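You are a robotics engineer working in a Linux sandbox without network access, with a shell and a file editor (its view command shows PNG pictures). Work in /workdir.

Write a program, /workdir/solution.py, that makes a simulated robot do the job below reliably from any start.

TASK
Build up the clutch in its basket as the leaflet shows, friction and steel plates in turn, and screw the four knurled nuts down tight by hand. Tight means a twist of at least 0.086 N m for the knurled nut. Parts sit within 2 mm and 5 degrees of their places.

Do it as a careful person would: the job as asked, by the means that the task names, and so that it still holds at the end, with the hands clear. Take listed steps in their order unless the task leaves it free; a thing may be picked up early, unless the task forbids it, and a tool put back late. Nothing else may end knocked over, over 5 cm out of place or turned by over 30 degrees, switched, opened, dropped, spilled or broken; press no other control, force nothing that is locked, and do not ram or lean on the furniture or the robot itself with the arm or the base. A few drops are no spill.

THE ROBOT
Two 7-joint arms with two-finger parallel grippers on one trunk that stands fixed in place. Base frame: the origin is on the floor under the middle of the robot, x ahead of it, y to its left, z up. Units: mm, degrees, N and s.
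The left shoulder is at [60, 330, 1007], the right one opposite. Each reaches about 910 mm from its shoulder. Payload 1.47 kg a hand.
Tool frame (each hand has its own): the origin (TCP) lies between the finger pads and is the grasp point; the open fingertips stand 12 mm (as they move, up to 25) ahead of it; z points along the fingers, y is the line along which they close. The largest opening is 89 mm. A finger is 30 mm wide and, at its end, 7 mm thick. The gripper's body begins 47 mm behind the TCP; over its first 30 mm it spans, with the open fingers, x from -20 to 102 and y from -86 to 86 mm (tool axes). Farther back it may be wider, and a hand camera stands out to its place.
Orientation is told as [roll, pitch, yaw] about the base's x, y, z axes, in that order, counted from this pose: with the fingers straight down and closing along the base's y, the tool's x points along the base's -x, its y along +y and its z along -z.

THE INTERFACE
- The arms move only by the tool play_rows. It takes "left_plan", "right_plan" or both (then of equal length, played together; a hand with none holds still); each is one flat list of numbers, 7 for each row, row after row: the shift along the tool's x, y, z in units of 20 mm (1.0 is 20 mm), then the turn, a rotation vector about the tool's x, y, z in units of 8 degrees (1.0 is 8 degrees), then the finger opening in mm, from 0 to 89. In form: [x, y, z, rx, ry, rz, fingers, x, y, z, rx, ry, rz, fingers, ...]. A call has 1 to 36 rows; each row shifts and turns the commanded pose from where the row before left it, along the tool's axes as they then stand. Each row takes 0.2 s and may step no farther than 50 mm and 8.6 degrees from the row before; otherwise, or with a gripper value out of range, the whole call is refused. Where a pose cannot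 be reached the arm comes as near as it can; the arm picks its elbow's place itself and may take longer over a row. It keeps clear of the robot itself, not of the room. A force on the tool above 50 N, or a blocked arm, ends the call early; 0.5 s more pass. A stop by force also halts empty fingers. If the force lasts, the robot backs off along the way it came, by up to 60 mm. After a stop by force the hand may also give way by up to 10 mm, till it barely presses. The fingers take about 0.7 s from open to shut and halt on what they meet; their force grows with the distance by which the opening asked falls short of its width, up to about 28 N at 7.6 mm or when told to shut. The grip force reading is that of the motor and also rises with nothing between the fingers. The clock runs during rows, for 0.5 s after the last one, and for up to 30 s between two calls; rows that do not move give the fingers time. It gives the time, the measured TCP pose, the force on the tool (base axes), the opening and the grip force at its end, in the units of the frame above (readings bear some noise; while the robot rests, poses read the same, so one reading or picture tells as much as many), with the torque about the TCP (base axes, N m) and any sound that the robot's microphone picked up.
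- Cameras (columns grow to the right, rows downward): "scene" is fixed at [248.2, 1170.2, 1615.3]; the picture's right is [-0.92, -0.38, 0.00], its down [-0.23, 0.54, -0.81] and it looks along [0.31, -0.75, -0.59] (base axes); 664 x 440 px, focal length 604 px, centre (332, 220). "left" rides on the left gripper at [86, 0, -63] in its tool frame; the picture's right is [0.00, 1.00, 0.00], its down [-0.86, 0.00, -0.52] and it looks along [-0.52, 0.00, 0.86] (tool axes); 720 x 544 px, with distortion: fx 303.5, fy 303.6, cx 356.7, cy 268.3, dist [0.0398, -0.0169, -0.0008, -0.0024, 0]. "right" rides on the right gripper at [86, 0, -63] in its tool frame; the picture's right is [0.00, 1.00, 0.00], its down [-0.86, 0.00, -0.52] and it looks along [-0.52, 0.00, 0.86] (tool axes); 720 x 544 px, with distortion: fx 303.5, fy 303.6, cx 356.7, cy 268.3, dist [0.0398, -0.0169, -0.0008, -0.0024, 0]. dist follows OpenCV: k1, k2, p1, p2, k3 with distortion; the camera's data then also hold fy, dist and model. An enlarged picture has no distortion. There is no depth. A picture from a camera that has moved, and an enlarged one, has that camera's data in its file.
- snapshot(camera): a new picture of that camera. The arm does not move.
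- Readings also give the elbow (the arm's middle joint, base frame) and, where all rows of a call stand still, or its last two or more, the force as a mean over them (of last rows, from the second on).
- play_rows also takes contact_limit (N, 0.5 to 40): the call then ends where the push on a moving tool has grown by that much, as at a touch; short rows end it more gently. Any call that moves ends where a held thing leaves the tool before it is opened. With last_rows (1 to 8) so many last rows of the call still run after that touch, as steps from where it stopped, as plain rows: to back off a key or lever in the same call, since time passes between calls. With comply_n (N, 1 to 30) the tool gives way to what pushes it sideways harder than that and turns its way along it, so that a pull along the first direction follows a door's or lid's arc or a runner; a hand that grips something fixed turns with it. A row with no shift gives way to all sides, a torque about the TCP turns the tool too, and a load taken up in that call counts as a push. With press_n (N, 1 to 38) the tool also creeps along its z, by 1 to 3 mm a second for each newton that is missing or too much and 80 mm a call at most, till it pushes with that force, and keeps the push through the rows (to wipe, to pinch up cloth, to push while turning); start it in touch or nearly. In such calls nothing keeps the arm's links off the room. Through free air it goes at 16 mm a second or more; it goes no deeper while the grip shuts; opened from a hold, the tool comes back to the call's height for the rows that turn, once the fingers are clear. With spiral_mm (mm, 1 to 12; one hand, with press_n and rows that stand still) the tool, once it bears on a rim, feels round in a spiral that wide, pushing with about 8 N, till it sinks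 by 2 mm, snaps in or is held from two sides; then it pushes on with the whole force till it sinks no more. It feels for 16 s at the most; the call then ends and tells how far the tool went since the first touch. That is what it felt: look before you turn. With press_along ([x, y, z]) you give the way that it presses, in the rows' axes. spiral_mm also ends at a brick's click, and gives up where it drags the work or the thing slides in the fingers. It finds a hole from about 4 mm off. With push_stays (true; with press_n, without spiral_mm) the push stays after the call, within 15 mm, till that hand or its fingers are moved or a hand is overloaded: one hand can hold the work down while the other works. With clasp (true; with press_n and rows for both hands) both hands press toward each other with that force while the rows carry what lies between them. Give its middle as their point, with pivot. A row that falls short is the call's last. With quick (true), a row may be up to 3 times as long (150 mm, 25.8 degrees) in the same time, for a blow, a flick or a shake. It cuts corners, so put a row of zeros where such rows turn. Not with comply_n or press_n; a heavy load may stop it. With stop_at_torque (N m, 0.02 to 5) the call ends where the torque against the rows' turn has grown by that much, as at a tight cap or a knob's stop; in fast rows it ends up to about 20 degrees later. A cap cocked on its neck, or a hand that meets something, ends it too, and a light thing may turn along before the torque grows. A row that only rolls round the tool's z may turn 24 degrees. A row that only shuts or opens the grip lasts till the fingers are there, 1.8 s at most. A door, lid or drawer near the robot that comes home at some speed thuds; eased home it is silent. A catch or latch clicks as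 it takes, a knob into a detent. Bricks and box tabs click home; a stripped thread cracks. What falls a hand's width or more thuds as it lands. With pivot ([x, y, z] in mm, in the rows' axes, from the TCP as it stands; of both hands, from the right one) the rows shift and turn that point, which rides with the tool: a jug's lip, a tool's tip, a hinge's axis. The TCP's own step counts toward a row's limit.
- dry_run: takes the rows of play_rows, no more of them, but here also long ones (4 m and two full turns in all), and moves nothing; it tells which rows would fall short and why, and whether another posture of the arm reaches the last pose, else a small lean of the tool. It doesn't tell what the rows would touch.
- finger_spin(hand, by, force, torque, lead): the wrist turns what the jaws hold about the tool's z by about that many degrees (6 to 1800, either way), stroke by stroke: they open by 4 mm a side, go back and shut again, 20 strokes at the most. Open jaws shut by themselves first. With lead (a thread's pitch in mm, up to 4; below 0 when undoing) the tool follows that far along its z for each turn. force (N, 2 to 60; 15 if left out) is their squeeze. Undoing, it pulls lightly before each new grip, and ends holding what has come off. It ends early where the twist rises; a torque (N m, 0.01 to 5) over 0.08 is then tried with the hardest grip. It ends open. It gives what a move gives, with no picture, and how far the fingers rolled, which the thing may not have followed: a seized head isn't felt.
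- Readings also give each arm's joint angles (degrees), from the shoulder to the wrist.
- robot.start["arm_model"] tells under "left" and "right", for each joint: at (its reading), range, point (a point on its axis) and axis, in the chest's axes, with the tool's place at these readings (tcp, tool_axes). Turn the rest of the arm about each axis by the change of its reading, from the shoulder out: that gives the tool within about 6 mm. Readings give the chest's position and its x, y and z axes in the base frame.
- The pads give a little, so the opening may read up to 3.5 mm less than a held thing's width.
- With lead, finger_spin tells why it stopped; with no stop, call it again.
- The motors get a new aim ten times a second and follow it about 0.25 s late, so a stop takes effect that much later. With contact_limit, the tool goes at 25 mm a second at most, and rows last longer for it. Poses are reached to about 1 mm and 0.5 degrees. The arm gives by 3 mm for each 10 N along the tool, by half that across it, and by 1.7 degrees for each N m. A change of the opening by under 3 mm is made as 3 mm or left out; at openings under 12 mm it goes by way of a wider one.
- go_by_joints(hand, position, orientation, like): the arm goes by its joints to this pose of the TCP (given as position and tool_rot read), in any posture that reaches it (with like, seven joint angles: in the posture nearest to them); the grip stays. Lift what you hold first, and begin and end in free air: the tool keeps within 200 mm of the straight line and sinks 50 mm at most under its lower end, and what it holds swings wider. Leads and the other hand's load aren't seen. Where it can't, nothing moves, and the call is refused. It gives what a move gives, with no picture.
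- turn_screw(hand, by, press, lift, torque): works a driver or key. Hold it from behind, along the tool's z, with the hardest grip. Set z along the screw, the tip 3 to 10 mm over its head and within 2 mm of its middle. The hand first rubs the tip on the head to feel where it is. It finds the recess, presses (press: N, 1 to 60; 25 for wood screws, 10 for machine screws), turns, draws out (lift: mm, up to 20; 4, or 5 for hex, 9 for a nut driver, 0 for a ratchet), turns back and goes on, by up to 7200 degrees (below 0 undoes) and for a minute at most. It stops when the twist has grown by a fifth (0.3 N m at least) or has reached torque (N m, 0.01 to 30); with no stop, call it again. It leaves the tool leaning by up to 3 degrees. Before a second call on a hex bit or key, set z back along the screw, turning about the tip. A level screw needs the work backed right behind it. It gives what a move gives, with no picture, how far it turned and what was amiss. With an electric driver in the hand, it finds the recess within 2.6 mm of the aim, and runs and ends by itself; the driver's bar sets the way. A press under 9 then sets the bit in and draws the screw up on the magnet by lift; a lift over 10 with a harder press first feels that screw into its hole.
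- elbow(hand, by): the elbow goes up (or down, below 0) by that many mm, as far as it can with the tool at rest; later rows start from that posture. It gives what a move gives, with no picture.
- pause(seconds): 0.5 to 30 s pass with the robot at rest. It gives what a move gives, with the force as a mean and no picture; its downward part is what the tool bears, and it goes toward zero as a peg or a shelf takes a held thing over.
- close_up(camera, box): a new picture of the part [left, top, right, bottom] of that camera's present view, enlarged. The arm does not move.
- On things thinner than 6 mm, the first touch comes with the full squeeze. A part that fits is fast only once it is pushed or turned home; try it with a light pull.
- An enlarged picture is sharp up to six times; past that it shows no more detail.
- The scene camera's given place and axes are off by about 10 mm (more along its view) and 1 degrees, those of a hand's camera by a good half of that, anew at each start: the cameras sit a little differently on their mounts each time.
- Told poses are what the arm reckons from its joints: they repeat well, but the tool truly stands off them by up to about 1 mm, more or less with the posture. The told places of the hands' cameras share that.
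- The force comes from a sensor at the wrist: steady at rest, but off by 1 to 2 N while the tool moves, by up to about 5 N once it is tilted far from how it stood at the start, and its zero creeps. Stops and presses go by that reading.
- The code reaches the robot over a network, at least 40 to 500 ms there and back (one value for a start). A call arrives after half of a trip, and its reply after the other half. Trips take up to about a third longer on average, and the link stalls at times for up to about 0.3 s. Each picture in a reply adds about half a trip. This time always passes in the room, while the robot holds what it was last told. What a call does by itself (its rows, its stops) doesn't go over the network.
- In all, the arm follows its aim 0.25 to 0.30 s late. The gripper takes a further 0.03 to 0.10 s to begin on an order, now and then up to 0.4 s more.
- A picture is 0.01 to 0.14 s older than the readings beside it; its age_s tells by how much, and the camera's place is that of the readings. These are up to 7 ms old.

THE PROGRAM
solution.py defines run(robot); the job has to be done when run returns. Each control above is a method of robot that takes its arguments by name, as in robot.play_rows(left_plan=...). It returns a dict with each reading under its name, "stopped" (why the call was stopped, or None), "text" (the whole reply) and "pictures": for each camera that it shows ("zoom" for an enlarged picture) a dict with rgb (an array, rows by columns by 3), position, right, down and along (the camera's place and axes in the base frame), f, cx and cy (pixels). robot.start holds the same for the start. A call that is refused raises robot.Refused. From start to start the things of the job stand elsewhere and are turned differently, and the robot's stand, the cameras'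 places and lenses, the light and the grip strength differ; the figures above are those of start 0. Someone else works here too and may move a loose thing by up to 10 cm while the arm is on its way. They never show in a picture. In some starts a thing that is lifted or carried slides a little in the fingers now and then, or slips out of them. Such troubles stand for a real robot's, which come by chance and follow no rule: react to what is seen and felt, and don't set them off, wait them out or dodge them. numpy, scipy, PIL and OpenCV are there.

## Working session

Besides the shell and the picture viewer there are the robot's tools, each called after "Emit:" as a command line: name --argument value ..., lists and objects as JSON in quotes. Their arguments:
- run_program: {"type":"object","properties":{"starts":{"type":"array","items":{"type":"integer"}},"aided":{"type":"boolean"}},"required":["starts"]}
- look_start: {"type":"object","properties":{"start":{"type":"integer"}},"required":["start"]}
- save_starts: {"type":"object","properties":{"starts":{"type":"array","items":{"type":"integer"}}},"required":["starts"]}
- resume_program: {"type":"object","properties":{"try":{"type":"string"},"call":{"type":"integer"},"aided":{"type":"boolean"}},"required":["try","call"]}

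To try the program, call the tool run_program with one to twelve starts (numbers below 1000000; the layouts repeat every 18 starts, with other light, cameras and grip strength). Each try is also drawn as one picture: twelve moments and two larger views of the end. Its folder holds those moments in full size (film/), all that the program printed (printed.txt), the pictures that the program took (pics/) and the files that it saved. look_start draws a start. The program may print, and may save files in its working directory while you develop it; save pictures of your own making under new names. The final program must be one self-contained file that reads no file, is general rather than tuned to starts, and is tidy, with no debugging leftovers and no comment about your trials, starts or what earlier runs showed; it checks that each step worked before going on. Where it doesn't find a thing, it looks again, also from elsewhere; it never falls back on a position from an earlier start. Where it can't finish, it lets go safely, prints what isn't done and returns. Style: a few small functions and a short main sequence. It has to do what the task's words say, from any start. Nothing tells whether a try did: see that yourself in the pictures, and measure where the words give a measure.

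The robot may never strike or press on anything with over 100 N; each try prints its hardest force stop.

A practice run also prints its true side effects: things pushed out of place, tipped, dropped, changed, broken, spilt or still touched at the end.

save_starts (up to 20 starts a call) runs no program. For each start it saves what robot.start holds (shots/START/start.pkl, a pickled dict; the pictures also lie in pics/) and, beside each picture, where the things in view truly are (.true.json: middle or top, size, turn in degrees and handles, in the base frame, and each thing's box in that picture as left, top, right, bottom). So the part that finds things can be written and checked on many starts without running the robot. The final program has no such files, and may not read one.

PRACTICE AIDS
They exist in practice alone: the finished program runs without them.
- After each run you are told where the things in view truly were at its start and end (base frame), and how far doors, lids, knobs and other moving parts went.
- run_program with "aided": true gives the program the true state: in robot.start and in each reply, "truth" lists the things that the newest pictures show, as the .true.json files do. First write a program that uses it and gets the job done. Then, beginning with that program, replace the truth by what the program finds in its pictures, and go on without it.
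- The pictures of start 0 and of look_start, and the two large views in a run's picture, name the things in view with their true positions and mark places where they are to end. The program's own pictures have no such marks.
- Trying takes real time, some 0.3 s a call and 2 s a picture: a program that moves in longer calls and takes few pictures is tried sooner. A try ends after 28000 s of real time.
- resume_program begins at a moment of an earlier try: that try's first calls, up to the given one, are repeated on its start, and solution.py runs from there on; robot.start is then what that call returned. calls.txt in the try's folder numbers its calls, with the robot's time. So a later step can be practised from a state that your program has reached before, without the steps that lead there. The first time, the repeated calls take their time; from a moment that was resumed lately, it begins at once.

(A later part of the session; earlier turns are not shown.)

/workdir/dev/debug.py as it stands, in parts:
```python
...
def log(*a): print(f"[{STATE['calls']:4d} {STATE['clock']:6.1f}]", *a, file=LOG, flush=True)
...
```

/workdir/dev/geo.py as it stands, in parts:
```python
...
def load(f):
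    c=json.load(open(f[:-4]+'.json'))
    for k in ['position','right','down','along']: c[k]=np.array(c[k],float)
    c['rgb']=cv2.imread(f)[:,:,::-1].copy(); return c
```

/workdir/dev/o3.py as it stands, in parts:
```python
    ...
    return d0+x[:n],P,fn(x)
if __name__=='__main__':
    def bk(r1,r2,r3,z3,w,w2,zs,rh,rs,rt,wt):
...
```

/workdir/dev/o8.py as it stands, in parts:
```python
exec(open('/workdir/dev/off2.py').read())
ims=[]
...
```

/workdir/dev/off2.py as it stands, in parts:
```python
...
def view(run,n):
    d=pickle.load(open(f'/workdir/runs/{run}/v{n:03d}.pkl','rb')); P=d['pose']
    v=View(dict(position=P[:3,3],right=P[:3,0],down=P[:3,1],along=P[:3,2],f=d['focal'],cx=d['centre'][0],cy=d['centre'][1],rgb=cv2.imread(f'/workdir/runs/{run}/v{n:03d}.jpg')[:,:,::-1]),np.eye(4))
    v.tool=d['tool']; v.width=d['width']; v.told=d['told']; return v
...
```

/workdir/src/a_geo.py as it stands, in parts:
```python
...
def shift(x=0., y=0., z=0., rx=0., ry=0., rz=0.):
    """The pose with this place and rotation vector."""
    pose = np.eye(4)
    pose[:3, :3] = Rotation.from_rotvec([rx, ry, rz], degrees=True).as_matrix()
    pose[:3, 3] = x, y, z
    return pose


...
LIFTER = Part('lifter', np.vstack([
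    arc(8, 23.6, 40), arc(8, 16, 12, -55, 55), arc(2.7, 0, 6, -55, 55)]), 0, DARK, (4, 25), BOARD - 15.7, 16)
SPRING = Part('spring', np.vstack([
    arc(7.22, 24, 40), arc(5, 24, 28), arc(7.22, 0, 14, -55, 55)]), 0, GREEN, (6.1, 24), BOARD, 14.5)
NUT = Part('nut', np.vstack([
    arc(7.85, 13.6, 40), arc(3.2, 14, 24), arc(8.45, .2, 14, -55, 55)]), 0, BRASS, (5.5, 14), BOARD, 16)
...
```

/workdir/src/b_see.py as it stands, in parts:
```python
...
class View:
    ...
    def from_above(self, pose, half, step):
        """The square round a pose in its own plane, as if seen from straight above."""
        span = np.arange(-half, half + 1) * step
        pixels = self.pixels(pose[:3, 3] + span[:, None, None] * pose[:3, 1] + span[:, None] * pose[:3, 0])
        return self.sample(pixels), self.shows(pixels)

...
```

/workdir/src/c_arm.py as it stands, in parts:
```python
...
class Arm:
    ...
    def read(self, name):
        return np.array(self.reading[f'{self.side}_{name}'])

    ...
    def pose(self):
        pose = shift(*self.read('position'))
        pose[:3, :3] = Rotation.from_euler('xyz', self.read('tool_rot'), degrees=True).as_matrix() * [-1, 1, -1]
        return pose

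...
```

View /workdir/dev/show.png

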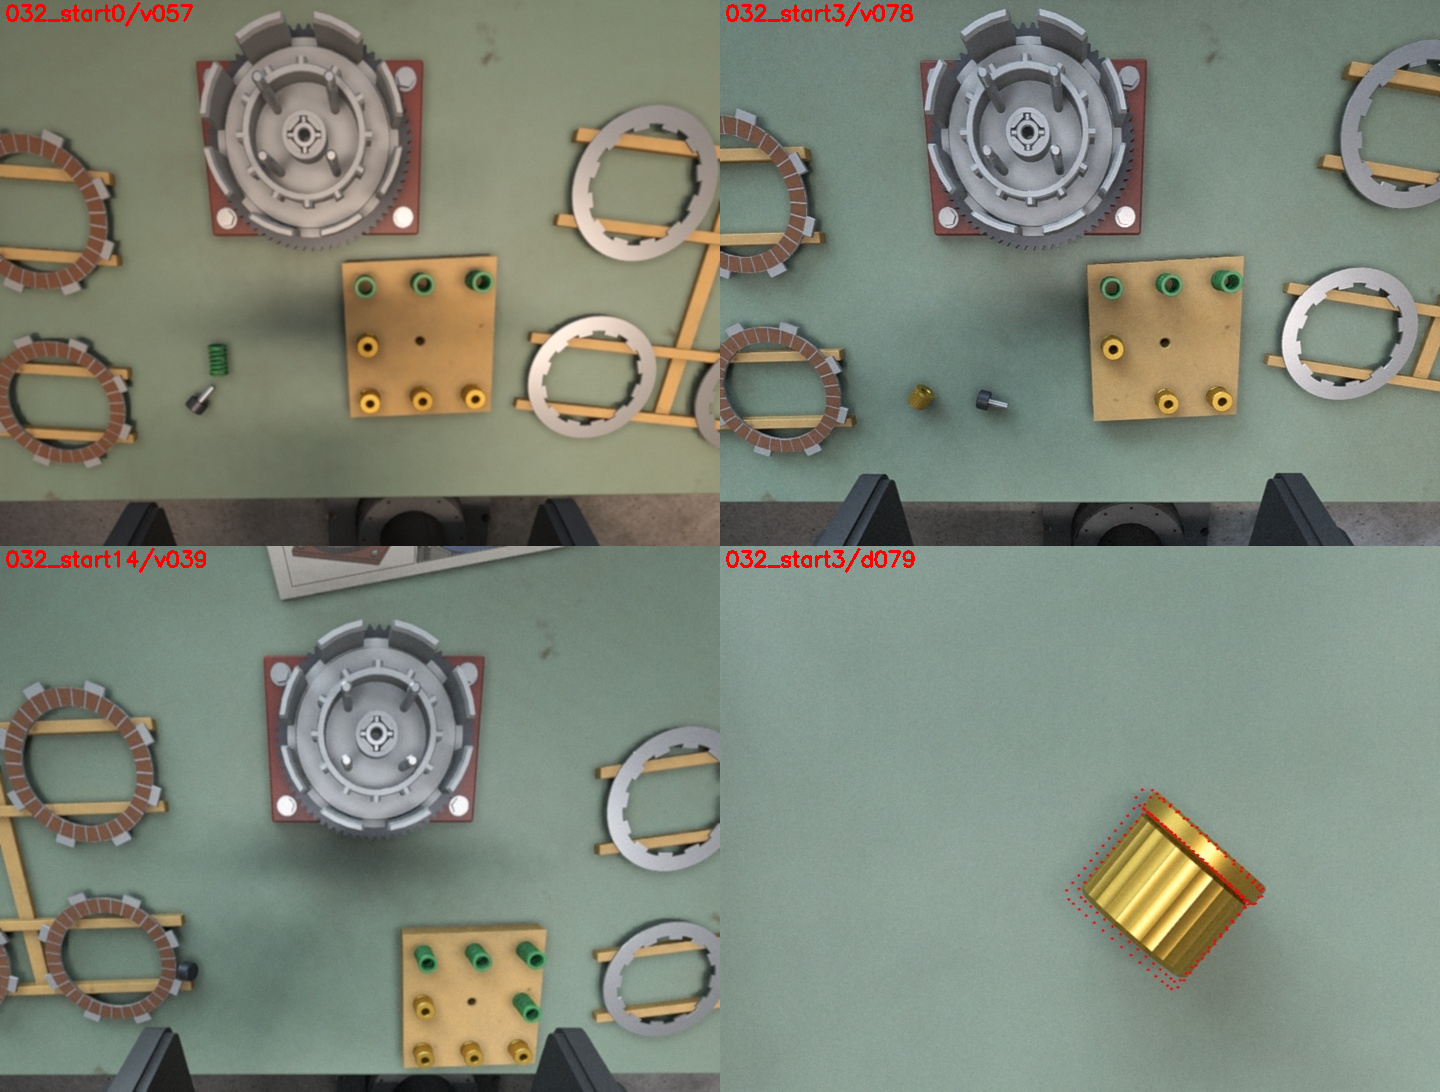

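```bash
cd /workdir; cp -r src src_v4; cat > dev/t_blob.py <<'E'
exec(open('/workdir/dev/off2.py').read())
def patches(self, part, middle, reach):
    image, shown = self.from_above(middle, reach, 1.)
    around = cv2.medianBlur(image.astype(np.uint8), 41)
    hsv = cv2.cvtColor((image / 16) ** 2 / 255, cv2.COLOR_RGB2HSV)
    h0,h1,s0,s1=part.colour
    ratio=(image/(around+1.))
    dark=(ratio.max(2)<.8) if part is LIFTER else (ratio.min(2) < .8)
    mask = shown & dark & (cv2.inRange(hsv, (h0, s0, 0), (h1, s1, 2)) > 0)
    share = cv2.GaussianBlur(mask.astype(np.float32), (0, 0), 4)-cv2.GaussianBlur(mask.astype(np.float32), (0, 0), 14)
    rows, columns = np.nonzero((share == maximum_filter(share, 21)) & (share > .2))
    return [(middle @ shift(c - reach, r - reach),share[r,c]) for r, c in zip(rows, columns)]
import sys
def show(run,ns):
  for n in ns:
    v=view(run,n); mid=shift(*v.pose[:2,3],760)
    for part in (LIFTER,SPRING,NUT):
        r=[(p,s) for p,s in patches(v,part,mid,220) if 525<p[0,3]<850 and p[1,3]>-150 and norm(p[:2,3]-(785,160))>50]
        print(run,n,part.name,[(int(p[0,3]),int(p[1,3]),round(float(s),2)) for p,s in sorted(r,key=lambda x:-x[1])])
if __name__=='__main__':
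    show('032_start0',(56,57)); show('032_start3',(77,78)); show('032_start14',(38,39))
E
python3 dev/t_blob.py; grep -h "spot v[0-9]* basket \[\[" runs/031_start*/log.txt | cut -c1-80 | head -30
```

```text
032_start0 56 lifter [(604, 268, 0.69), (641, 254, 0.52), (818, 647, 0.38), (788, 647, 0.37), (650, 500, 0.32), (569, 363, 0.26), (753, 325, 0.25), (752, 207, 0.24), (837, 602, 0.23), (593, 336, 0.23), (822, 207, 0.2)]
032_start0 56 spring [(641, 249, 0.68), (606, 275, 0.26), (635, 513, 0.23), (635, 535, 0.22)]
032_start0 56 nut [(817, 647, 0.39), (649, 499, 0.34), (570, 360, 0.33), (631, 447, 0.3), (629, 426, 0.29), (837, 603, 0.28), (598, 266, 0.27), (792, 647, 0.27), (583, 524, 0.27), (754, 326, 0.26), (596, 335, 0.24), (581, 493, 0.22)]
032_start0 57 lifter [(602, 252, 0.4), (604, -80, 0.38), (591, 310, 0.36), (647, 329, 0.36), (841, 138, 0.33), (836, 122, 0.3), (747, 300, 0.29), (794, 223, 0.27), (833, 204, 0.27), (586, -52, 0.27), (635, -82, 0.27), (642, -3, 0.25), (662, -19, 0.25), (757, 210, 0.25), (813, 110, 0.24), (750, -17, 0.24), (779, -20, 0.24), (786, 320, 0.24), (724, -68, 0.22), (590, -35, 0.21)]
032_start0 57 spring [(642, 235, 0.67), (697, 43, 0.52), (692, 80, 0.33), (613, -82, 0.31), (643, 325, 0.28), (591, 309, 0.27), (608, 309, 0.24), (743, 299, 0.23), (689, 123, 0.23)]
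032_start0 57 nut [(613, 44, 0.48), (612, 83, 0.47), (611, 121, 0.4), (587, -53, 0.37), (725, -69, 0.34), (840, 133, 0.34), (716, 299, 0.34), (763, 295, 0.34), (787, -19, 0.34), (650, 122, 0.33), (579, 308, 0.33), (636, -82, 0.32), (607, 0, 0.32), (629, 305, 0.32), (693, 123, 0.32), (653, 82, 0.31), (603, 249, 0.3), (695, 82, 0.29), (645, -4, 0.28), (590, -35, 0.25), (653, -67, 0.25), (841, 182, 0.24), (598, -72, 0.24), (749, -17, 0.24), (729, -26, 0.21)]
032_start3 77 lifter [(607, 215, 0.61), (631, 451, 0.41), (577, 509, 0.41), (632, 483, 0.39), (633, 430, 0.37), (759, 210, 0.36), (630, 538, 0.35), (581, 359, 0.31), (836, 604, 0.3), (817, 210, 0.27), (717, 522, 0.27), (771, 342, 0.26), (797, 650, 0.24), (718, 502, 0.23), (766, 546, 0.23)]
032_start3 77 spring [(630, 483, 0.32), (625, 452, 0.27), (631, 523, 0.26), (647, 511, 0.22), (577, 512, 0.21)]
032_start3 77 nut [(613, 266, 0.43), (634, 446, 0.33), (798, 649, 0.28), (836, 605, 0.25), (774, 452, 0.23), (773, 490, 0.23), (719, 556, 0.22), (776, 378, 0.22), (772, 537, 0.22), (774, 436, 0.21)]
032_start3 78 lifter [(526, 284, 0.56), (806, 219, 0.55), (843, 135, 0.52), (538, -29, 0.45), (603, 203, 0.41), (624, 311, 0.38), (765, 315, 0.34), (623, -71, 0.32), (764, -52, 0.29), (790, -41, 0.29), (842, 186, 0.29), (542, -51, 0.28), (694, 105, 0.27), (820, -46, 0.27), (758, 209, 0.25), (679, 124, 0.24), (683, -25, 0.24), (696, 64, 0.23), (817, 111, 0.23), (774, 216, 0.22), (720, 328, 0.21), (659, -19, 0.2)]
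032_start3 78 spring [(698, 25, 0.63), (696, 67, 0.53), (691, 104, 0.37), (622, 310, 0.33), (674, 125, 0.28), (790, -41, 0.22), (712, 335, 0.2)]
032_start3 78 nut [(610, 252, 0.72), (612, 26, 0.46), (611, 65, 0.38), (827, -43, 0.37), (649, 104, 0.32), (780, 312, 0.3), (728, 311, 0.3), (592, 308, 0.29), (821, -76, 0.28), (653, 65, 0.28), (774, -35, 0.28), (694, 106, 0.24), (644, 309, 0.23), (692, -20, 0.21), (765, -84, 0.21)]
032_start14 38 lifter [(808, 683, 0.48), (838, 680, 0.4), (609, 315, 0.37), (535, 304, 0.36), (589, 507, 0.36), (780, 336, 0.33), (592, 355, 0.33)]
032_start14 38 spring [(589, 500, 0.38), (643, 531, 0.26), (771, 334, 0.24), (824, 673, 0.21)]
032_start14 38 nut []
032_start14 39 lifter [(542, 324, 0.6), (615, 301, 0.53), (839, 128, 0.49), (560, 3, 0.38), (594, 378, 0.37), (648, -48, 0.36), (616, -25, 0.34), (650, 310, 0.33), (811, 210, 0.33), (816, 107, 0.32), (752, -6, 0.31), (758, 109, 0.27), (771, 103, 0.27), (734, 375, 0.24), (774, 310, 0.23), (763, 207, 0.23), (776, -17, 0.21)]
032_start14 39 spring [(625, 116, 0.7), (627, 75, 0.69), (630, 35, 0.68), (585, 34, 0.67), (592, 370, 0.37), (649, -48, 0.33), (614, -24, 0.26), (647, 308, 0.25), (738, -6, 0.23), (629, 310, 0.22)]
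032_start14 39 nut [(543, 75, 0.61), (546, 36, 0.58), (536, 113, 0.5), (589, 116, 0.46), (578, -27, 0.38), (631, -19, 0.29), (589, 77, 0.28), (652, 36, 0.28), (713, -7, 0.27), (651, 57, 0.25), (795, 308, 0.25), (764, 0, 0.21), (658, 304, 0.2)]
[  44   81.0]   spot v19 basket [[786, 160, 777]]
[  44   72.4]   spot v19 basket [[785, 162, 776]]
[  44   71.5]   spot v19 basket [[784, 160, 776]]
[  44   71.1]   spot v19 basket [[785, 160, 777]]
[  44   72.1]   spot v19 basket [[784, 161, 777]]
[  76  134.1]   spot v29 basket [[784, 161, 777]]
[  84  163.4]   spot v32 basket [[784, 161, 777]]
[ 106  228.0]   spot v41 basket [[784, 161, 777]]
[ 114  257.3]   spot v44 basket [[784, 161, 777]]
[ 136  322.3]   spot v53 basket [[784, 161, 776]]
[ 144  352.0]   spot v56 basket [[784, 161, 776]]
[  44   73.2]   spot v19 basket [[785, 161, 777]]
[  44   73.3]   spot v19 basket [[785, 159, 777]]
[  44   85.2]   spot v19 basket [[786, 161, 776]]
[  44   82.5]   spot v19 basket [[785, 159, 776]]
[  44   76.7]   spot v19 basket [[786, 161, 776]]
[ 244  418.8]   spot v67 basket [[785, 161, 776]]
[ 258  456.2]   spot v73 basket [[785, 161, 776]]
[ 286  529.4]   spot v85 basket [[785, 161, 776]]
[ 298  565.1]   spot v90 basket [[785, 161, 776]]
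[ 326  639.2]   spot v102 basket [[785, 161, 776]]
[ 336  672.0]   spot v106 basket [[785, 161, 776]]
[  44   88.0]   spot v19 basket [[785, 159, 776]]
[  44   69.8]   spot v19 basket [[784, 160, 776]]
```

```bash
cd /workdir; cat > dev/t_blob.py <<'E'
exec(open('/workdir/dev/off2.py').read())
def maps(v,middle,reach=220):
    image, shown = v.from_above(middle, reach, 1.)
    r,g,b = np.moveaxis(2*np.log((image+1) / np.median(image[shown], axis=0)),2,0)
    return image,shown,{LIFTER:(np.maximum(np.maximum(r,g),b)<-.35)&(abs(r-g)<.35), SPRING:(g-r>.3)&(g-b>.2), NUT:(g-b>.55)&(r-g>.1)}
def patches(v,part,middle,reach=220):
    image,shown,m=maps(v,middle,reach); mask=(m[part]&shown).astype(np.float32)
    share = cv2.GaussianBlur(mask, (0, 0), 4)-cv2.GaussianBlur(mask, (0, 0), 14)
    rows, columns = np.nonzero((share == maximum_filter(share, 21)) & (share > .25))
    return [(middle @ shift(c - reach, r - reach),share[r,c]) for r, c in zip(rows, columns)]
ims=[]
def show(run,ns):
  for n in ns:
    v=view(run,n); mid=shift(*v.pose[:2,3],762)
    image,shown,m=maps(v,mid); im=((image/16)**2).astype(np.uint8)[:,:,::-1].copy()
    for part,c in ((LIFTER,(0,0,255)),(SPRING,(255,255,0)),(NUT,(255,0,255))): im[m[part]]=c
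    ims.append(im)
    for part in (LIFTER,SPRING,NUT):
        r=[(p,s) for p,s in patches(v,part,mid) if 525<p[0,3]<850 and p[1,3]>-150 and norm(p[:2,3]-(785,160))>50]
        print(run,n,part.name,[(int(p[0,3]),int(p[1,3]),round(float(s),2)) for p,s in sorted(r,key=lambda x:-x[1])])
if __name__=='__main__':
    show('032_start0',(56,57)); show('032_start3',(77,78)); show('032_start14',(38,39))
    for s in range(28,34): show(f'031_start{s}',(19,))
    cv2.imwrite('dev/show.png',np.vstack([np.hstack(ims[i:i+4]) for i in (0,4,8)]))
E
python3 dev/t_blob.py
```

```text
032_start0 56 lifter [(605, 271, 0.58), (633, 535, 0.56), (814, 207, 0.55), (763, 207, 0.5), (831, 603, 0.45), (630, 475, 0.43), (580, 507, 0.43), (627, 448, 0.42), (602, 540, 0.37), (651, 471, 0.36), (651, 504, 0.35), (629, 426, 0.35), (797, 603, 0.32), (832, 633, 0.32), (779, 610, 0.32), (570, 362, 0.28)]
032_start0 56 spring [(643, 248, 0.63)]
032_start0 56 nut []
032_start0 57 lifter [(670, 147, 0.65), (844, 183, 0.58), (844, 142, 0.54), (602, 251, 0.44), (797, 221, 0.44), (590, 308, 0.43), (645, 326, 0.42), (746, 298, 0.38), (607, 308, 0.37), (785, 318, 0.35), (604, -79, 0.33), (756, 210, 0.31), (693, 124, 0.31), (587, -52, 0.31), (618, -83, 0.29), (697, 325, 0.28), (774, 98, 0.28), (694, 82, 0.26), (799, 98, 0.25)]
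032_start0 57 spring [(638, 235, 0.67), (696, 37, 0.37)]
032_start0 57 nut [(650, 122, 0.73), (606, 120, 0.72), (609, 40, 0.72), (608, 80, 0.72)]
032_start3 77 lifter [(627, 536, 0.59), (608, 217, 0.56), (624, 452, 0.56), (811, 210, 0.56), (765, 210, 0.56), (631, 482, 0.51), (765, 543, 0.49), (576, 466, 0.47), (557, 514, 0.45), (831, 605, 0.44), (644, 604, 0.44), (631, 430, 0.44), (716, 508, 0.42), (577, 509, 0.4), (633, 402, 0.38), (717, 469, 0.34), (528, 605, 0.34), (647, 510, 0.32), (743, 605, 0.32), (770, 343, 0.31), (581, 360, 0.31), (770, 512, 0.29), (770, 455, 0.29), (770, 486, 0.27), (715, 552, 0.27), (576, 548, 0.26), (772, 433, 0.26), (785, 525, 0.25)]
032_start3 77 spring []
032_start3 77 nut [(613, 266, 0.38)]
032_start3 78 lifter [(603, 243, 0.65), (679, 135, 0.6), (848, 180, 0.58), (848, 145, 0.57), (604, 202, 0.56), (817, 215, 0.56), (623, 309, 0.51), (799, 100, 0.49), (538, 300, 0.45), (766, 313, 0.45), (764, 102, 0.43), (581, 320, 0.43), (539, -34, 0.43), (755, 211, 0.41), (711, 334, 0.4), (820, -44, 0.35), (624, -70, 0.34), (694, 106, 0.33), (582, 351, 0.32), (764, -51, 0.31), (796, -39, 0.3), (774, 216, 0.27), (821, 113, 0.25)]
032_start3 78 spring [(697, 19, 0.47), (694, 61, 0.35)]
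032_start3 78 nut [(650, 104, 0.73), (608, 62, 0.72), (609, 20, 0.7), (610, 251, 0.69)]
032_start14 38 lifter [(641, 531, 0.54), (529, 304, 0.5), (589, 504, 0.43), (537, 619, 0.41), (779, 538, 0.35), (780, 337, 0.34), (610, 317, 0.32), (804, 606, 0.32), (593, 356, 0.31), (660, 506, 0.3), (546, 652, 0.26), (532, 662, 0.26)]
032_start14 38 spring []
032_start14 38 nut []
032_start14 39 lifter [(614, 301, 0.58), (557, 326, 0.53), (593, 364, 0.52), (712, 142, 0.52), (843, 136, 0.51), (722, 196, 0.5), (816, 106, 0.49), (844, 173, 0.44), (557, 2, 0.43), (649, 308, 0.42), (529, -29, 0.4), (733, 369, 0.36), (649, 391, 0.33), (811, 210, 0.33), (787, 391, 0.33), (617, -24, 0.32), (529, 10, 0.31), (778, 310, 0.31), (726, 330, 0.29), (752, -5, 0.29), (803, 375, 0.29), (650, -48, 0.27), (668, 329, 0.27), (748, 391, 0.26), (772, 103, 0.26)]
032_start14 39 spring [(626, 116, 0.67), (628, 75, 0.66), (581, 30, 0.65), (627, 31, 0.63)]
032_start14 39 nut [(584, 116, 0.7), (543, 75, 0.66), (544, 35, 0.62), (540, 114, 0.59)]
031_start28 19 lifter [(626, 77, 0.68), (844, 189, 0.62), (636, 211, 0.58), (847, 144, 0.57), (806, 219, 0.57), (751, 211, 0.5), (758, 105, 0.48), (796, 98, 0.48), (777, 312, 0.46), (681, 137, 0.45), (638, 304, 0.43), (723, 331, 0.41), (813, -82, 0.41), (652, 232, 0.4), (611, 221, 0.39), (586, 322, 0.38), (628, 238, 0.38), (593, 349, 0.37), (654, -79, 0.35), (608, -46, 0.34), (805, -32, 0.31), (690, 113, 0.3), (749, -34, 0.29), (623, -75, 0.28), (593, 189, 0.28), (743, -74, 0.28), (785, 342, 0.27), (773, -25, 0.27), (639, -82, 0.26), (671, -3, 0.25)]
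031_start28 19 spring [(623, 35, 0.68), (668, 34, 0.67), (669, 76, 0.59), (670, 117, 0.52)]
031_start28 19 nut [(625, 117, 0.72), (581, 77, 0.71), (580, 36, 0.7), (580, 117, 0.69)]
031_start29 19 lifter [(617, 226, 0.55), (641, -87, 0.52), (681, 136, 0.52), (594, 240, 0.48), (797, 100, 0.43), (838, 125, 0.43), (796, 224, 0.43), (605, 310, 0.42), (525, 289, 0.42), (763, 315, 0.41), (633, 247, 0.41), (658, 334, 0.4), (710, 336, 0.38), (834, 205, 0.38), (527, -63, 0.37), (623, 311, 0.37), (745, 315, 0.37), (769, 102, 0.36), (625, -55, 0.33), (580, 352, 0.32), (788, -34, 0.31), (765, -43, 0.3), (797, 340, 0.3), (820, -40, 0.29), (571, 332, 0.28), (639, 80, 0.26)]
031_start29 19 spring [(633, 33, 0.67), (677, 31, 0.61), (678, 73, 0.5), (679, 115, 0.43)]
031_start29 19 nut [(635, 115, 0.72), (590, 36, 0.72), (591, 76, 0.72), (591, 116, 0.72)]
031_start30 19 lifter [(592, 78, 0.67), (845, 179, 0.61), (839, 131, 0.58), (616, 221, 0.57), (809, 215, 0.55), (748, 109, 0.52), (631, 242, 0.49), (605, 247, 0.46), (727, 188, 0.45), (746, 209, 0.45), (721, 350, 0.44), (793, 97, 0.43), (768, 287, 0.41), (580, 185, 0.4), (588, -62, 0.38), (793, -80, 0.38), (725, -77, 0.38), (632, 302, 0.37), (580, 317, 0.36), (717, 305, 0.36), (784, -32, 0.27), (729, -36, 0.27), (781, -55, 0.26), (584, 350, 0.26)]
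031_start30 19 spring [(635, 36, 0.69), (635, 77, 0.68), (589, 35, 0.67), (635, 118, 0.64)]
031_start30 19 nut [(592, 118, 0.66), (546, 118, 0.63), (546, 36, 0.61), (547, 77, 0.58)]
031_start31 19 lifter [(591, 86, 0.63), (770, -88, 0.58), (615, 222, 0.56), (795, 223, 0.47), (760, 104, 0.46), (794, 98, 0.45), (589, 230, 0.45), (578, -88, 0.44), (628, 246, 0.44), (544, 287, 0.43), (542, -36, 0.43), (842, 185, 0.42), (598, 244, 0.41), (766, 298, 0.41), (659, 324, 0.37), (835, 120, 0.37), (714, 323, 0.37), (795, 351, 0.37), (833, 204, 0.34), (607, 308, 0.33), (716, -69, 0.33), (625, 307, 0.32), (578, -71, 0.32), (638, 303, 0.32), (623, -27, 0.3), (586, 351, 0.29), (751, 214, 0.27), (799, 317, 0.27), (638, 211, 0.26), (761, -9, 0.25), (575, 333, 0.25)]
031_start31 19 spring [(589, 45, 0.68), (634, 45, 0.65), (636, 87, 0.57), (635, 127, 0.57)]
031_start31 19 nut [(591, 127, 0.73), (547, 47, 0.72), (547, 127, 0.71), (547, 87, 0.71)]
031_start32 19 lifter [(585, 77, 0.68), (841, 189, 0.62), (763, -85, 0.61), (630, 213, 0.6), (838, 130, 0.53), (753, 107, 0.52), (809, 216, 0.5), (747, 211, 0.49), (793, 98, 0.47), (532, 279, 0.44), (776, 309, 0.42), (532, -47, 0.42), (721, 329, 0.41), (572, -85, 0.4), (646, 233, 0.39), (635, 305, 0.38), (591, 354, 0.38), (583, 324, 0.37), (622, 240, 0.35), (709, -64, 0.32), (777, -49, 0.31), (730, 354, 0.29), (754, -4, 0.26), (603, 222, 0.26), (660, 354, 0.26), (617, -24, 0.25)]
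031_start32 19 spring [(628, 78, 0.68), (584, 35, 0.67), (630, 37, 0.66), (626, 119, 0.6)]
031_start32 19 nut [(583, 117, 0.73), (542, 35, 0.71), (539, 115, 0.7), (541, 75, 0.68)]
031_start33 19 lifter [(608, 79, 0.67), (843, 189, 0.63), (816, 215, 0.6), (846, 144, 0.59), (627, 221, 0.58), (754, 107, 0.53), (751, 212, 0.5), (774, 302, 0.5), (795, 98, 0.49), (634, 307, 0.43), (619, 248, 0.41), (645, 239, 0.4), (721, 327, 0.39), (815, -70, 0.39), (586, 192, 0.36), (604, 234, 0.35), (746, -67, 0.34), (609, -49, 0.33), (657, -79, 0.32), (805, -21, 0.32), (583, 330, 0.31), (593, 350, 0.31), (811, -89, 0.31), (731, 350, 0.3), (743, 301, 0.29), (549, 115, 0.29), (669, 135, 0.28), (785, 341, 0.28), (749, -27, 0.27), (669, -3, 0.25)]
031_start33 19 spring [(603, 36, 0.67), (650, 36, 0.66), (652, 77, 0.58), (655, 118, 0.52)]
031_start33 19 nut [(610, 119, 0.71), (565, 121, 0.7), (561, 40, 0.68), (563, 81, 0.67)]
```

View /workdir/dev/show.png

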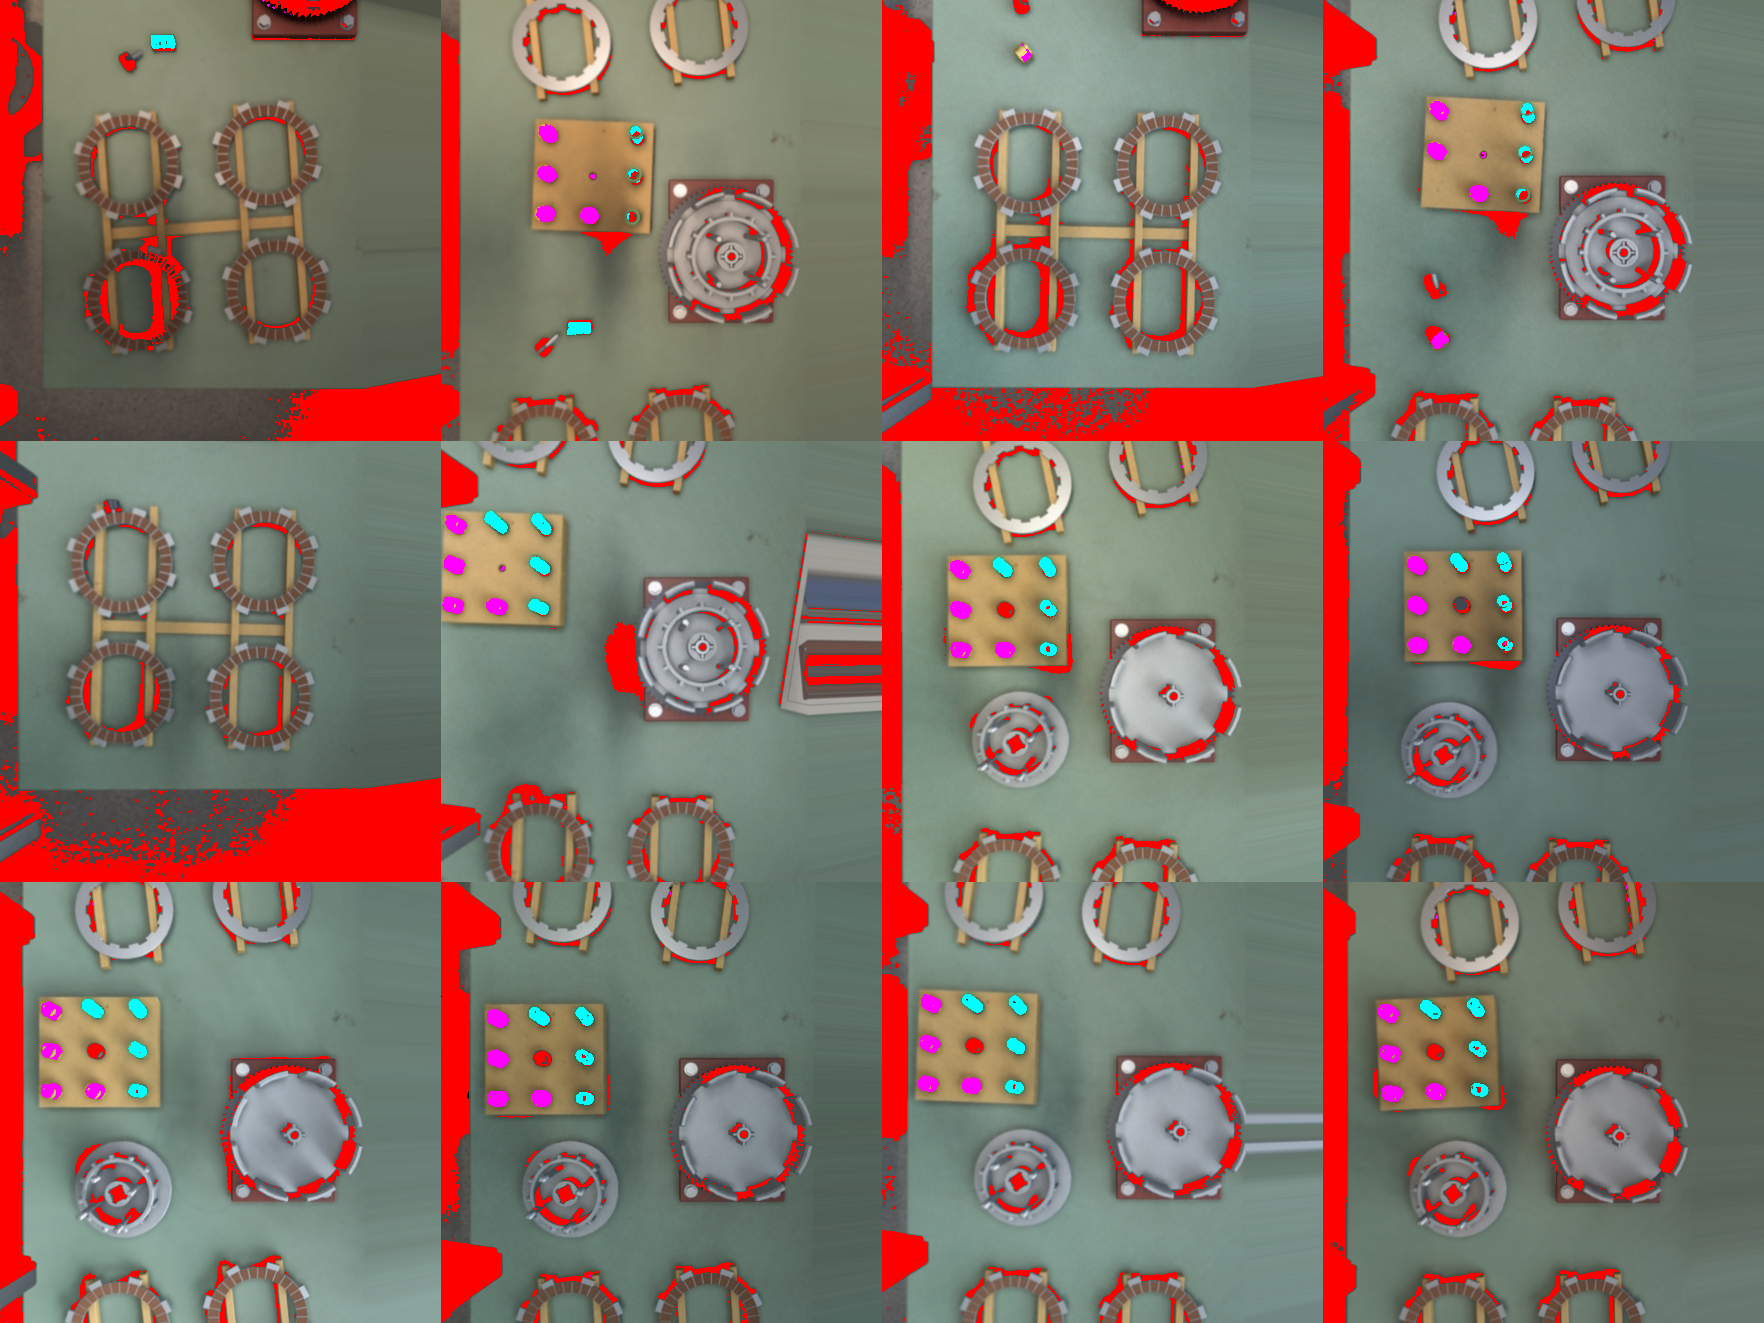

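```bash
cd /workdir; cat > dev/t_blob.py <<'E'
exec(open('/workdir/dev/off2.py').read())
def maps(v,middle,reach=220):
    image, shown = v.from_above(middle, reach, 1.)
    r,g,b = np.moveaxis(2*np.log((image+1) / np.median(image[shown], axis=0)),2,0)
    return image,shown,{LIFTER:(g<-.2)&(r-g>.06)&(r-g<.45)&(b-g>.02), SPRING:(g-r>.2)&(g-b>.15), NUT:(g-b>.55)&(r-g>.1)}
def patches(v,part,middle,reach=220):
    image,shown,m=maps(v,middle,reach); mask=(m[part]&shown).astype(np.float32)
    share = cv2.GaussianBlur(mask, (0, 0), 4)-cv2.GaussianBlur(mask, (0, 0), 12)
    rows, columns = np.nonzero((share == maximum_filter(share, 27)) & (share > .25))
    return [(middle @ shift(c - reach, r - reach),share[r,c]) for r, c in zip(rows, columns)]
ims=[]
def show(run,ns,full=True):
  for n in ns:
    v=view(run,n); mid=shift(*v.pose[:2,3],770)
    image,shown,m=maps(v,mid); im=((image/16)**2).astype(np.uint8)[:,:,::-1].copy()
    for part,c in ((LIFTER,(0,0,255)),(SPRING,(255,255,0)),(NUT,(255,0,255))): im[m[part]]=c
    ims.append(im); out=[]
    for part in (LIFTER,SPRING,NUT):
        r=[(p,s) for p,s in patches(v,part,mid) if 525<p[0,3]<850 and p[1,3]>-150 and norm(p[:2,3]-(785,160))>78]
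        r=sorted(r,key=lambda x:-x[1])
        out.append([(int(p[0,3]),int(p[1,3]),int(100*s)) for p,s in r if full or part is LIFTER and 20<p[1,3]<130]+[len(r)] if full or part is LIFTER else [int(100*s) for p,s in r])
    print(run,n,*out)
if __name__=='__main__':
    show('032_start0',(56,57)); show('032_start3',(77,78)); show('032_start14',(38,39))
    for f in sorted(glob.glob('runs/031_*/log.txt')+glob.glob('runs/029_*/log.txt')):
        n=int(re.search(r'spot v(\d+) basket \[\[',open(f).read()).group(1)); show(f.split('/')[1],(n,),False)
    cv2.imwrite('dev/show.png',np.vstack([np.hstack(ims[i:i+4]) for i in (0,4,8)]))
E
python3 dev/t_blob.py
```

```text
032_start0 56 [(806, 604, 37), (582, 525, 28), (585, 601, 28), (690, 599, 26), (633, 462, 26), (724, 599, 26), (541, 599, 25), (661, 600, 25), 8] [(639, 253, 62), 1] [0]
032_start0 57 [(605, 251, 30), 1] [(640, 232, 61), (697, 40, 42), (693, 81, 28), 3] [(652, 122, 67), (609, 120, 66), (611, 82, 66), (612, 42, 66), 4]
032_start3 77 [(796, 608, 35), (531, 601, 31), (818, 236, 27), (763, 600, 27), 4] [0] [(615, 270, 34), 1]
032_start3 78 [(531, 281, 30), 1] [(698, 23, 52), (695, 63, 38), (691, 104, 27), 3] [(651, 104, 66), (610, 63, 65), (612, 23, 64), (613, 248, 64), 4]
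032_start14 38 [(534, 606, 34), (847, 633, 33), (825, 602, 26), 3] [0] [0]
032_start14 39 [(529, -25, 56), (541, 322, 47), (617, 308, 37), (550, -10, 29), (595, 377, 26), 5] [(630, 118, 63), (630, 77, 62), (631, 36, 60), (585, 33, 60), 4] [(547, 77, 64), (588, 117, 64), (548, 37, 59), (544, 116, 58), 4]
029_start12 19 [(596, 80, 61), 4] [64, 62, 58, 56] [66, 65, 65, 65]
029_start13 19 [(596, 88, 59), 3] [64, 64, 51, 45] [66, 64, 64, 63]
029_start14 19 [(587, 78, 50), 5] [64, 63, 60, 56] [65, 64, 62, 60]
029_start15 19 [(610, 80, 57), 6] [63, 63, 46, 41] [64, 63, 62, 59]
029_start17 19 [(615, 78, 49), 5] [63, 50, 38, 30] [66, 66, 66, 66]
029_start18 19 [(653, 83, 62), 3] [50, 47, 27] [66, 66, 66, 66]
029_start19 19 [(639, 80, 61), 7] [64, 51, 34] [66, 65, 64, 63]
029_start20 19 [(609, 71, 58), 6] [63, 60, 51, 46] [66, 66, 65, 64]Traceback (most recent call last):
  File "/workdir/dev/t_blob.py", line 26, in <module>
    n=int(re.search(r'spot v(\d+) basket \[\[',open(f).read()).group(1)); show(f.split('/')[1],(n,),False)
          ^^^^^^^^^^^^^^^^^^^^^^^^^^^^^^^^^^^^^^^^^^^^^^^^^^^^^^^^^^
AttributeError: 'NoneType' object has no attribute 'group'
```

```bash
cd /workdir; cat > dev/t_blob2.py <<'E'
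exec(open('/workdir/dev/off2.py').read())
np.set_printoptions(precision=2,suppress=True,linewidth=200)
def resp(v,mid,reach=220):
    image, shown = v.from_above(mid, reach, 1.)
    rel=2*np.log((image+1) / np.median(image[shown], axis=0))
    top=rel.max(2)
    disc=cv2.getStructuringElement(cv2.MORPH_ELLIPSE,(21,21))
    hat=cv2.morphologyEx(top,cv2.MORPH_BLACKHAT,disc)
    core=cv2.erode(hat,cv2.getStructuringElement(cv2.MORPH_ELLIPSE,(5,5)))*shown*(top<-.15)
    share=cv2.GaussianBlur(core,(0,0),2)
    rows, columns = np.nonzero((share == maximum_filter(share, 27)) & (share > .15))
    r=[(mid @ shift(c - reach, r - reach),share[r,c],rel[r,c]) for r, c in zip(rows, columns)]
    return sorted([x for x in r if 525<x[0][0,3]<850 and -150<x[0][1,3]<590 and norm(x[0][:2,3]-(785,160))>78],key=lambda x:-x[1])
for run,ns in (('032_start0',(29,30,36,37,56,57)),('032_start3',(29,30,77,78)),('032_start14',(29,30,38,39))):
  for n in ns:
    v=view(run,n); r=resp(v,shift(*v.pose[:2,3],755)); print(run,n,len(r),[(int(p[0,3]),int(p[1,3]),int(100*s),(c*100).astype(int).tolist()) for p,s,c in r[:5]])
E
python3 dev/t_blob2.py; grep -n "TROUBLE\|== \|lifter \[\[" runs/031_start37/log.txt | tail -22 | cut -c1-150
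```

```text
032_start0 29 29 [(604, 269, 77, [-98, -92, -71]), (649, 499, 47, [-114, -121, -120]), (627, 428, 45, [-53, -51, -57]), (628, 449, 44, [-68, -65, -63]), (590, 431, 38, [-24, -26, -24])]
032_start0 30 28 [(648, 34, 99, [-308, -207, -359]), (695, 36, 67, [-189, -134, -194]), (585, -55, 45, [-87, -91, -98]), (620, -92, 45, [-77, -81, -71]), (694, 79, 40, [-56, -76, -95])]
032_start0 36 23 [(605, 270, 83, [-98, -96, -81]), (585, 340, 41, [-72, -65, -58]), (568, 365, 39, [-79, -76, -70]), (589, 431, 35, [-22, -28, -34]), (591, 452, 35, [-24, -28, -32])]
032_start0 37 31 [(654, 42, 98, [-136, -76, -114]), (692, 76, 98, [-324, -177, -240]), (533, 2, 95, [-130, -127, -102]), (691, 120, 92, [-226, -187, -233]), (693, 33, 90, [-249, -153, -210])]
032_start0 56 33 [(604, 269, 79, [-101, -95, -79]), (627, 427, 49, [-59, -59, -64]), (649, 498, 48, [-118, -123, -125]), (628, 448, 47, [-72, -69, -68]), (589, 430, 39, [-30, -28, -31])]
032_start0 57 28 [(695, 36, 70, [-191, -139, -207]), (620, -92, 54, [-70, -78, -73]), (584, -55, 47, [-98, -101, -99]), (693, 80, 40, [-67, -88, -111]), (603, -85, 40, [-87, -82, -80])]
032_start3 29 40 [(631, 451, 80, [-95, -92, -89]), (632, 430, 74, [-97, -96, -94]), (597, 270, 61, [-95, -95, -71]), (773, 434, 56, [-42, -46, -45]), (772, 454, 56, [-38, -39, -37])]
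032_start3 30 27 [(697, 17, 76, [-147, -100, -134]), (649, 15, 76, [-171, -95, -133]), (594, 254, 52, [-137, -137, -118]), (694, 61, 50, [-82, -90, -124]), (621, -74, 49, [-91, -91, -94])]
032_start3 77 38 [(630, 451, 84, [-104, -106, -106]), (606, 213, 73, [-101, -96, -75]), (631, 430, 72, [-95, -91, -93]), (772, 454, 58, [-41, -45, -44]), (772, 434, 57, [-40, -44, -45])]
032_start3 78 28 [(697, 17, 75, [-166, -100, -144]), (695, 60, 52, [-136, -107, -155]), (526, 286, 50, [-128, -138, -131]), (622, -73, 49, [-72, -77, -79]), (692, 104, 46, [-70, -88, -119])]
032_start14 29 38 [(641, 445, 72, [-88, -88, -91]), (642, 424, 65, [-69, -68, -69]), (592, 269, 59, [-100, -97, -78]), (784, 428, 49, [-31, -32, -30]), (783, 448, 46, [-33, -32, -29])]
032_start14 30 28 [(624, 30, 77, [-214, -120, -158]), (621, 117, 71, [-140, -86, -120]), (623, 73, 69, [-162, -107, -135]), (576, 28, 66, [-137, -77, -109]), (596, 253, 48, [-118, -120, -101])]
032_start14 38 26 [(785, 428, 50, [-30, -31, -31]), (784, 449, 44, [-29, -28, -21]), (586, 505, 43, [-68, -62, -62]), (643, 445, 41, [-23, -25, -23]), (728, 506, 38, [-29, -30, -29])]
032_start14 39 25 [(613, 303, 79, [-136, -136, -118]), (620, 113, 69, [-202, -93, -141]), (623, 27, 68, [-170, -96, -140]), (545, 326, 66, [-124, -136, -131]), (586, 36, 66, [-69, -28, -49])]
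232:[ 266  479.2]   spot v76 lifter [[753, 187, 742], [750, 193, 742], [746, 211, 742], [751, 215, 742]]
240:[ 268  487.9]   spot v77 lifter [[683, 86, 742], [687, 45, 742], [643, 42, 742], [763, 202, 742], [796, 168, 742]]
243:[ 272  497.7] !! TROUBLE no lifter was found
254:[ 281  510.6]   spot v83 lifter [[635, -313, 742], [735, -314, 742]]
262:[ 284  521.0]   spot v84 lifter [[823, 234, 742], [738, 233, 742], [792, 225, 742], [746, 210, 742]]
270:[ 286  529.4]   spot v85 lifter [[686, 45, 742], [682, 86, 742], [664, 94, 742], [822, 101, 742], [742, 223, 742], [739, 98, 742]]
280:[ 293  545.4]   spot v88 lifter [[744, 86, 742], [640, -312, 742], [824, 85, 742], [737, -313, 742]]
296:[ 298  565.1]   spot v90 lifter [[664, 94, 742], [742, 224, 742], [823, 221, 742], [743, 172, 742]]
305:[ 303  579.0]   spot v92 lifter [[660, -411, 742], [738, -412, 742], [634, -314, 742]]
313:[ 306  588.9]   spot v93 lifter [[753, 187, 742], [750, 216, 742]]
321:[ 308  597.4]   spot v94 lifter [[679, 126, 742], [683, 86, 742], [643, 42, 742], [687, 45, 742], [763, 202, 742], [736, 221, 742]]
324:[ 312  607.4] !! TROUBLE no lifter was found
335:[ 321  621.1]   spot v100 lifter [[635, -313, 742], [735, -314, 742], [637, -371, 742]]
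343:[ 324  631.1]   spot v101 lifter [[823, 234, 742], [756, 218, 742]]
351:[ 326  639.2]   spot v102 lifter [[664, 94, 742], [822, 101, 742], [742, 223, 742], [739, 98, 742]]
360:[ 331  652.8]   spot v104 lifter [[741, 85, 742], [640, -313, 742], [824, 85, 742], [736, -313, 742]]
376:[ 336  672.0]   spot v106 lifter [[664, 94, 742], [743, 224, 742], [678, 125, 742], [823, 221, 742]]
385:[ 341  685.5]   spot v108 lifter [[660, -411, 742], [738, -411, 742], [634, -314, 742], [647, -363, 742], [733, -314, 742], [712, -350, 742]]
393:[ 344  694.6]   spot v109 lifter [[746, 211, 742], [742, 207, 742], [757, 181, 742]]
401:[ 346  703.2]   spot v110 lifter [[683, 86, 742], [642, 41, 742], [687, 45, 742], [802, 172, 742], [763, 202, 742]]
404:[ 350  713.0] !! TROUBLE no lifter was found
408:[ 356  720.5] !! TROUBLE the lifter could not be seated
```

```bash
cd /workdir; python3 - <<'E'
s=open('dev/t_blob.py').read()
s=s.replace("(g<-.2)&(r-g>.06)&(r-g<.45)&(b-g>.02)","(g<-.35)&(r-g<.3)&(b-g>.08)").replace("share > .25","share > .2")
s=s[:s.index("if __name__")]+"""
for run,ns in (('032_start0',(29,30,36,37,56,57)),('032_start3',(29,30,77,78)),('032_start14',(29,30,38,39)),('031_start37',(84,85,90,94,102))): show(run,ns)
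"""
s=s.replace("print(run,n,*out)","print(run,n,out[0])")
open('dev/t_blob.py','w').write(s)
E
python3 dev/t_blob.py
```

```text
032_start0 29 [(608, 272, 52), (603, 647, 49), (680, 647, 46), (562, 647, 37), (749, 605, 35), (632, 508, 32), (528, 625, 30), (652, 468, 30), (771, 647, 28), (659, 647, 26), (754, 637, 23), 11]
032_start0 30 [(608, 253, 42), (643, 319, 24), 2]
032_start0 36 [(610, 275, 52), (673, 535, 48), (672, 687, 45), (784, 634, 40), (669, 506, 37), (625, 678, 32), (702, 687, 31), (793, 675, 26), (725, 675, 25), (582, 503, 25), (581, 676, 23), 11]
032_start0 37 [(611, 256, 49), (543, 344, 44), (541, 8, 42), (533, -9, 42), (576, 371, 29), (661, 362, 25), (704, 209, 21), 7]
032_start0 56 [(608, 272, 51), (603, 647, 48), (680, 647, 44), (561, 647, 39), (766, 628, 36), (631, 508, 35), (754, 611, 33), (527, 625, 31), (639, 647, 28), (651, 469, 26), (581, 514, 22), 11]
032_start0 57 [(608, 254, 43), (668, 168, 25), (656, 347, 23), 3]
032_start3 29 [(625, 627, 51), (600, 275, 47), (597, 606, 44), (671, 607, 38), (694, 600, 38), (719, 608, 26), (741, 651, 24), (540, 613, 22), (670, 641, 22), (566, 615, 21), (540, 635, 21), 11]
032_start3 30 [(600, 254, 61), (541, 287, 42), (541, -30, 37), 3]
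032_start3 77 [(610, 220, 56), (705, 614, 47), (595, 606, 33), (620, 650, 29), (676, 637, 25), (650, 612, 23), (683, 618, 23), (589, 633, 20), 8]
032_start3 78 [(612, 201, 59), (542, 288, 41), (543, -31, 38), 3]
032_start14 29 [(597, 272, 44), (735, 601, 35), (572, 601, 25), (551, 601, 25), (598, 601, 25), (628, 601, 25), (647, 601, 24), (740, 621, 24), (736, 638, 21), 9]
032_start14 30 [(599, 252, 54), (533, 288, 43), (533, -43, 37), 3]
032_start14 38 [(538, 621, 42), (723, 606, 40), (585, 616, 38), (681, 604, 37), (537, 304, 37), (539, 669, 31), (753, 662, 30), (652, 602, 28), (550, 643, 27), (657, 640, 27), (580, 646, 24), (633, 636, 24), (614, 320, 24), (600, 645, 24), (723, 642, 20), (630, 656, 20), 16]
032_start14 39 [(621, 302, 62), (564, 327, 47), (529, 341, 39), (562, 4, 38), (529, -29, 36), 5]
031_start37 84 [(736, 654, 31), (641, 602, 29), (727, 607, 29), (528, 602, 27), (691, 603, 27), (623, 601, 25), (598, 601, 22), (577, 607, 21), 8]
031_start37 85 [(664, 93, 47), (543, 285, 39), (541, -37, 37), 3]
031_start37 90 [(664, 93, 47), (574, 323, 39), (574, 0, 38), 3]
031_start37 94 [(665, 93, 27), 1]
031_start37 102 [(664, 94, 48), (543, 284, 39), (543, -39, 37), 3]
```

```bash
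cd /workdir; grep "spot v3[789] fallen" runs/032_start14/log.txt | cut -c1-420; tail -5 runs/032_start14/calls.txt | cut -c1-300; python3 - <<'E'
import pickle,numpy as np
for n in (65,66,67): print(pickle.load(open(f'runs/032_start14/v{n:03d}.pkl','rb'))['tool'][:3,3])
E
```

```text
[ 125  287.4]   spot v37 fallen lifter [[594, -217, 758], [578, -96, 758], [773, -63, 758], [572, -71, 758], [649, -307, 758], [725, 70, 758], [532, 21, 758], [825, 72, 758]]
[ 128  312.8]   spot v38 fallen lifter [[590, 393, 758], [751, 334, 758], [588, 485, 758], [587, 517, 758], [725, 247, 758], [602, 340, 758], [592, 354, 758], [746, 426, 758], [516, 392, 758], [659, 328, 758]]
[ 130  336.6]   spot v39 fallen lifter [[742, 117, 758], [662, 309, 758], [749, 206, 758], [727, 152, 758], [581, -26, 758], [764, -2, 758], [854, 163, 758], [785, 93, 758], [883, 131, 758], [825, 100, 758], [714, -8, 758]]
185 480.5 s play_rows
186 480.7 s close_up
187 485.9 s play_rows
188 486.8 s play_rows
189 487.8 s play_rows
[787.7 162.7 892.1]
[705.6 -62.9 891. ]
[816.3 131.1 891.1]
```

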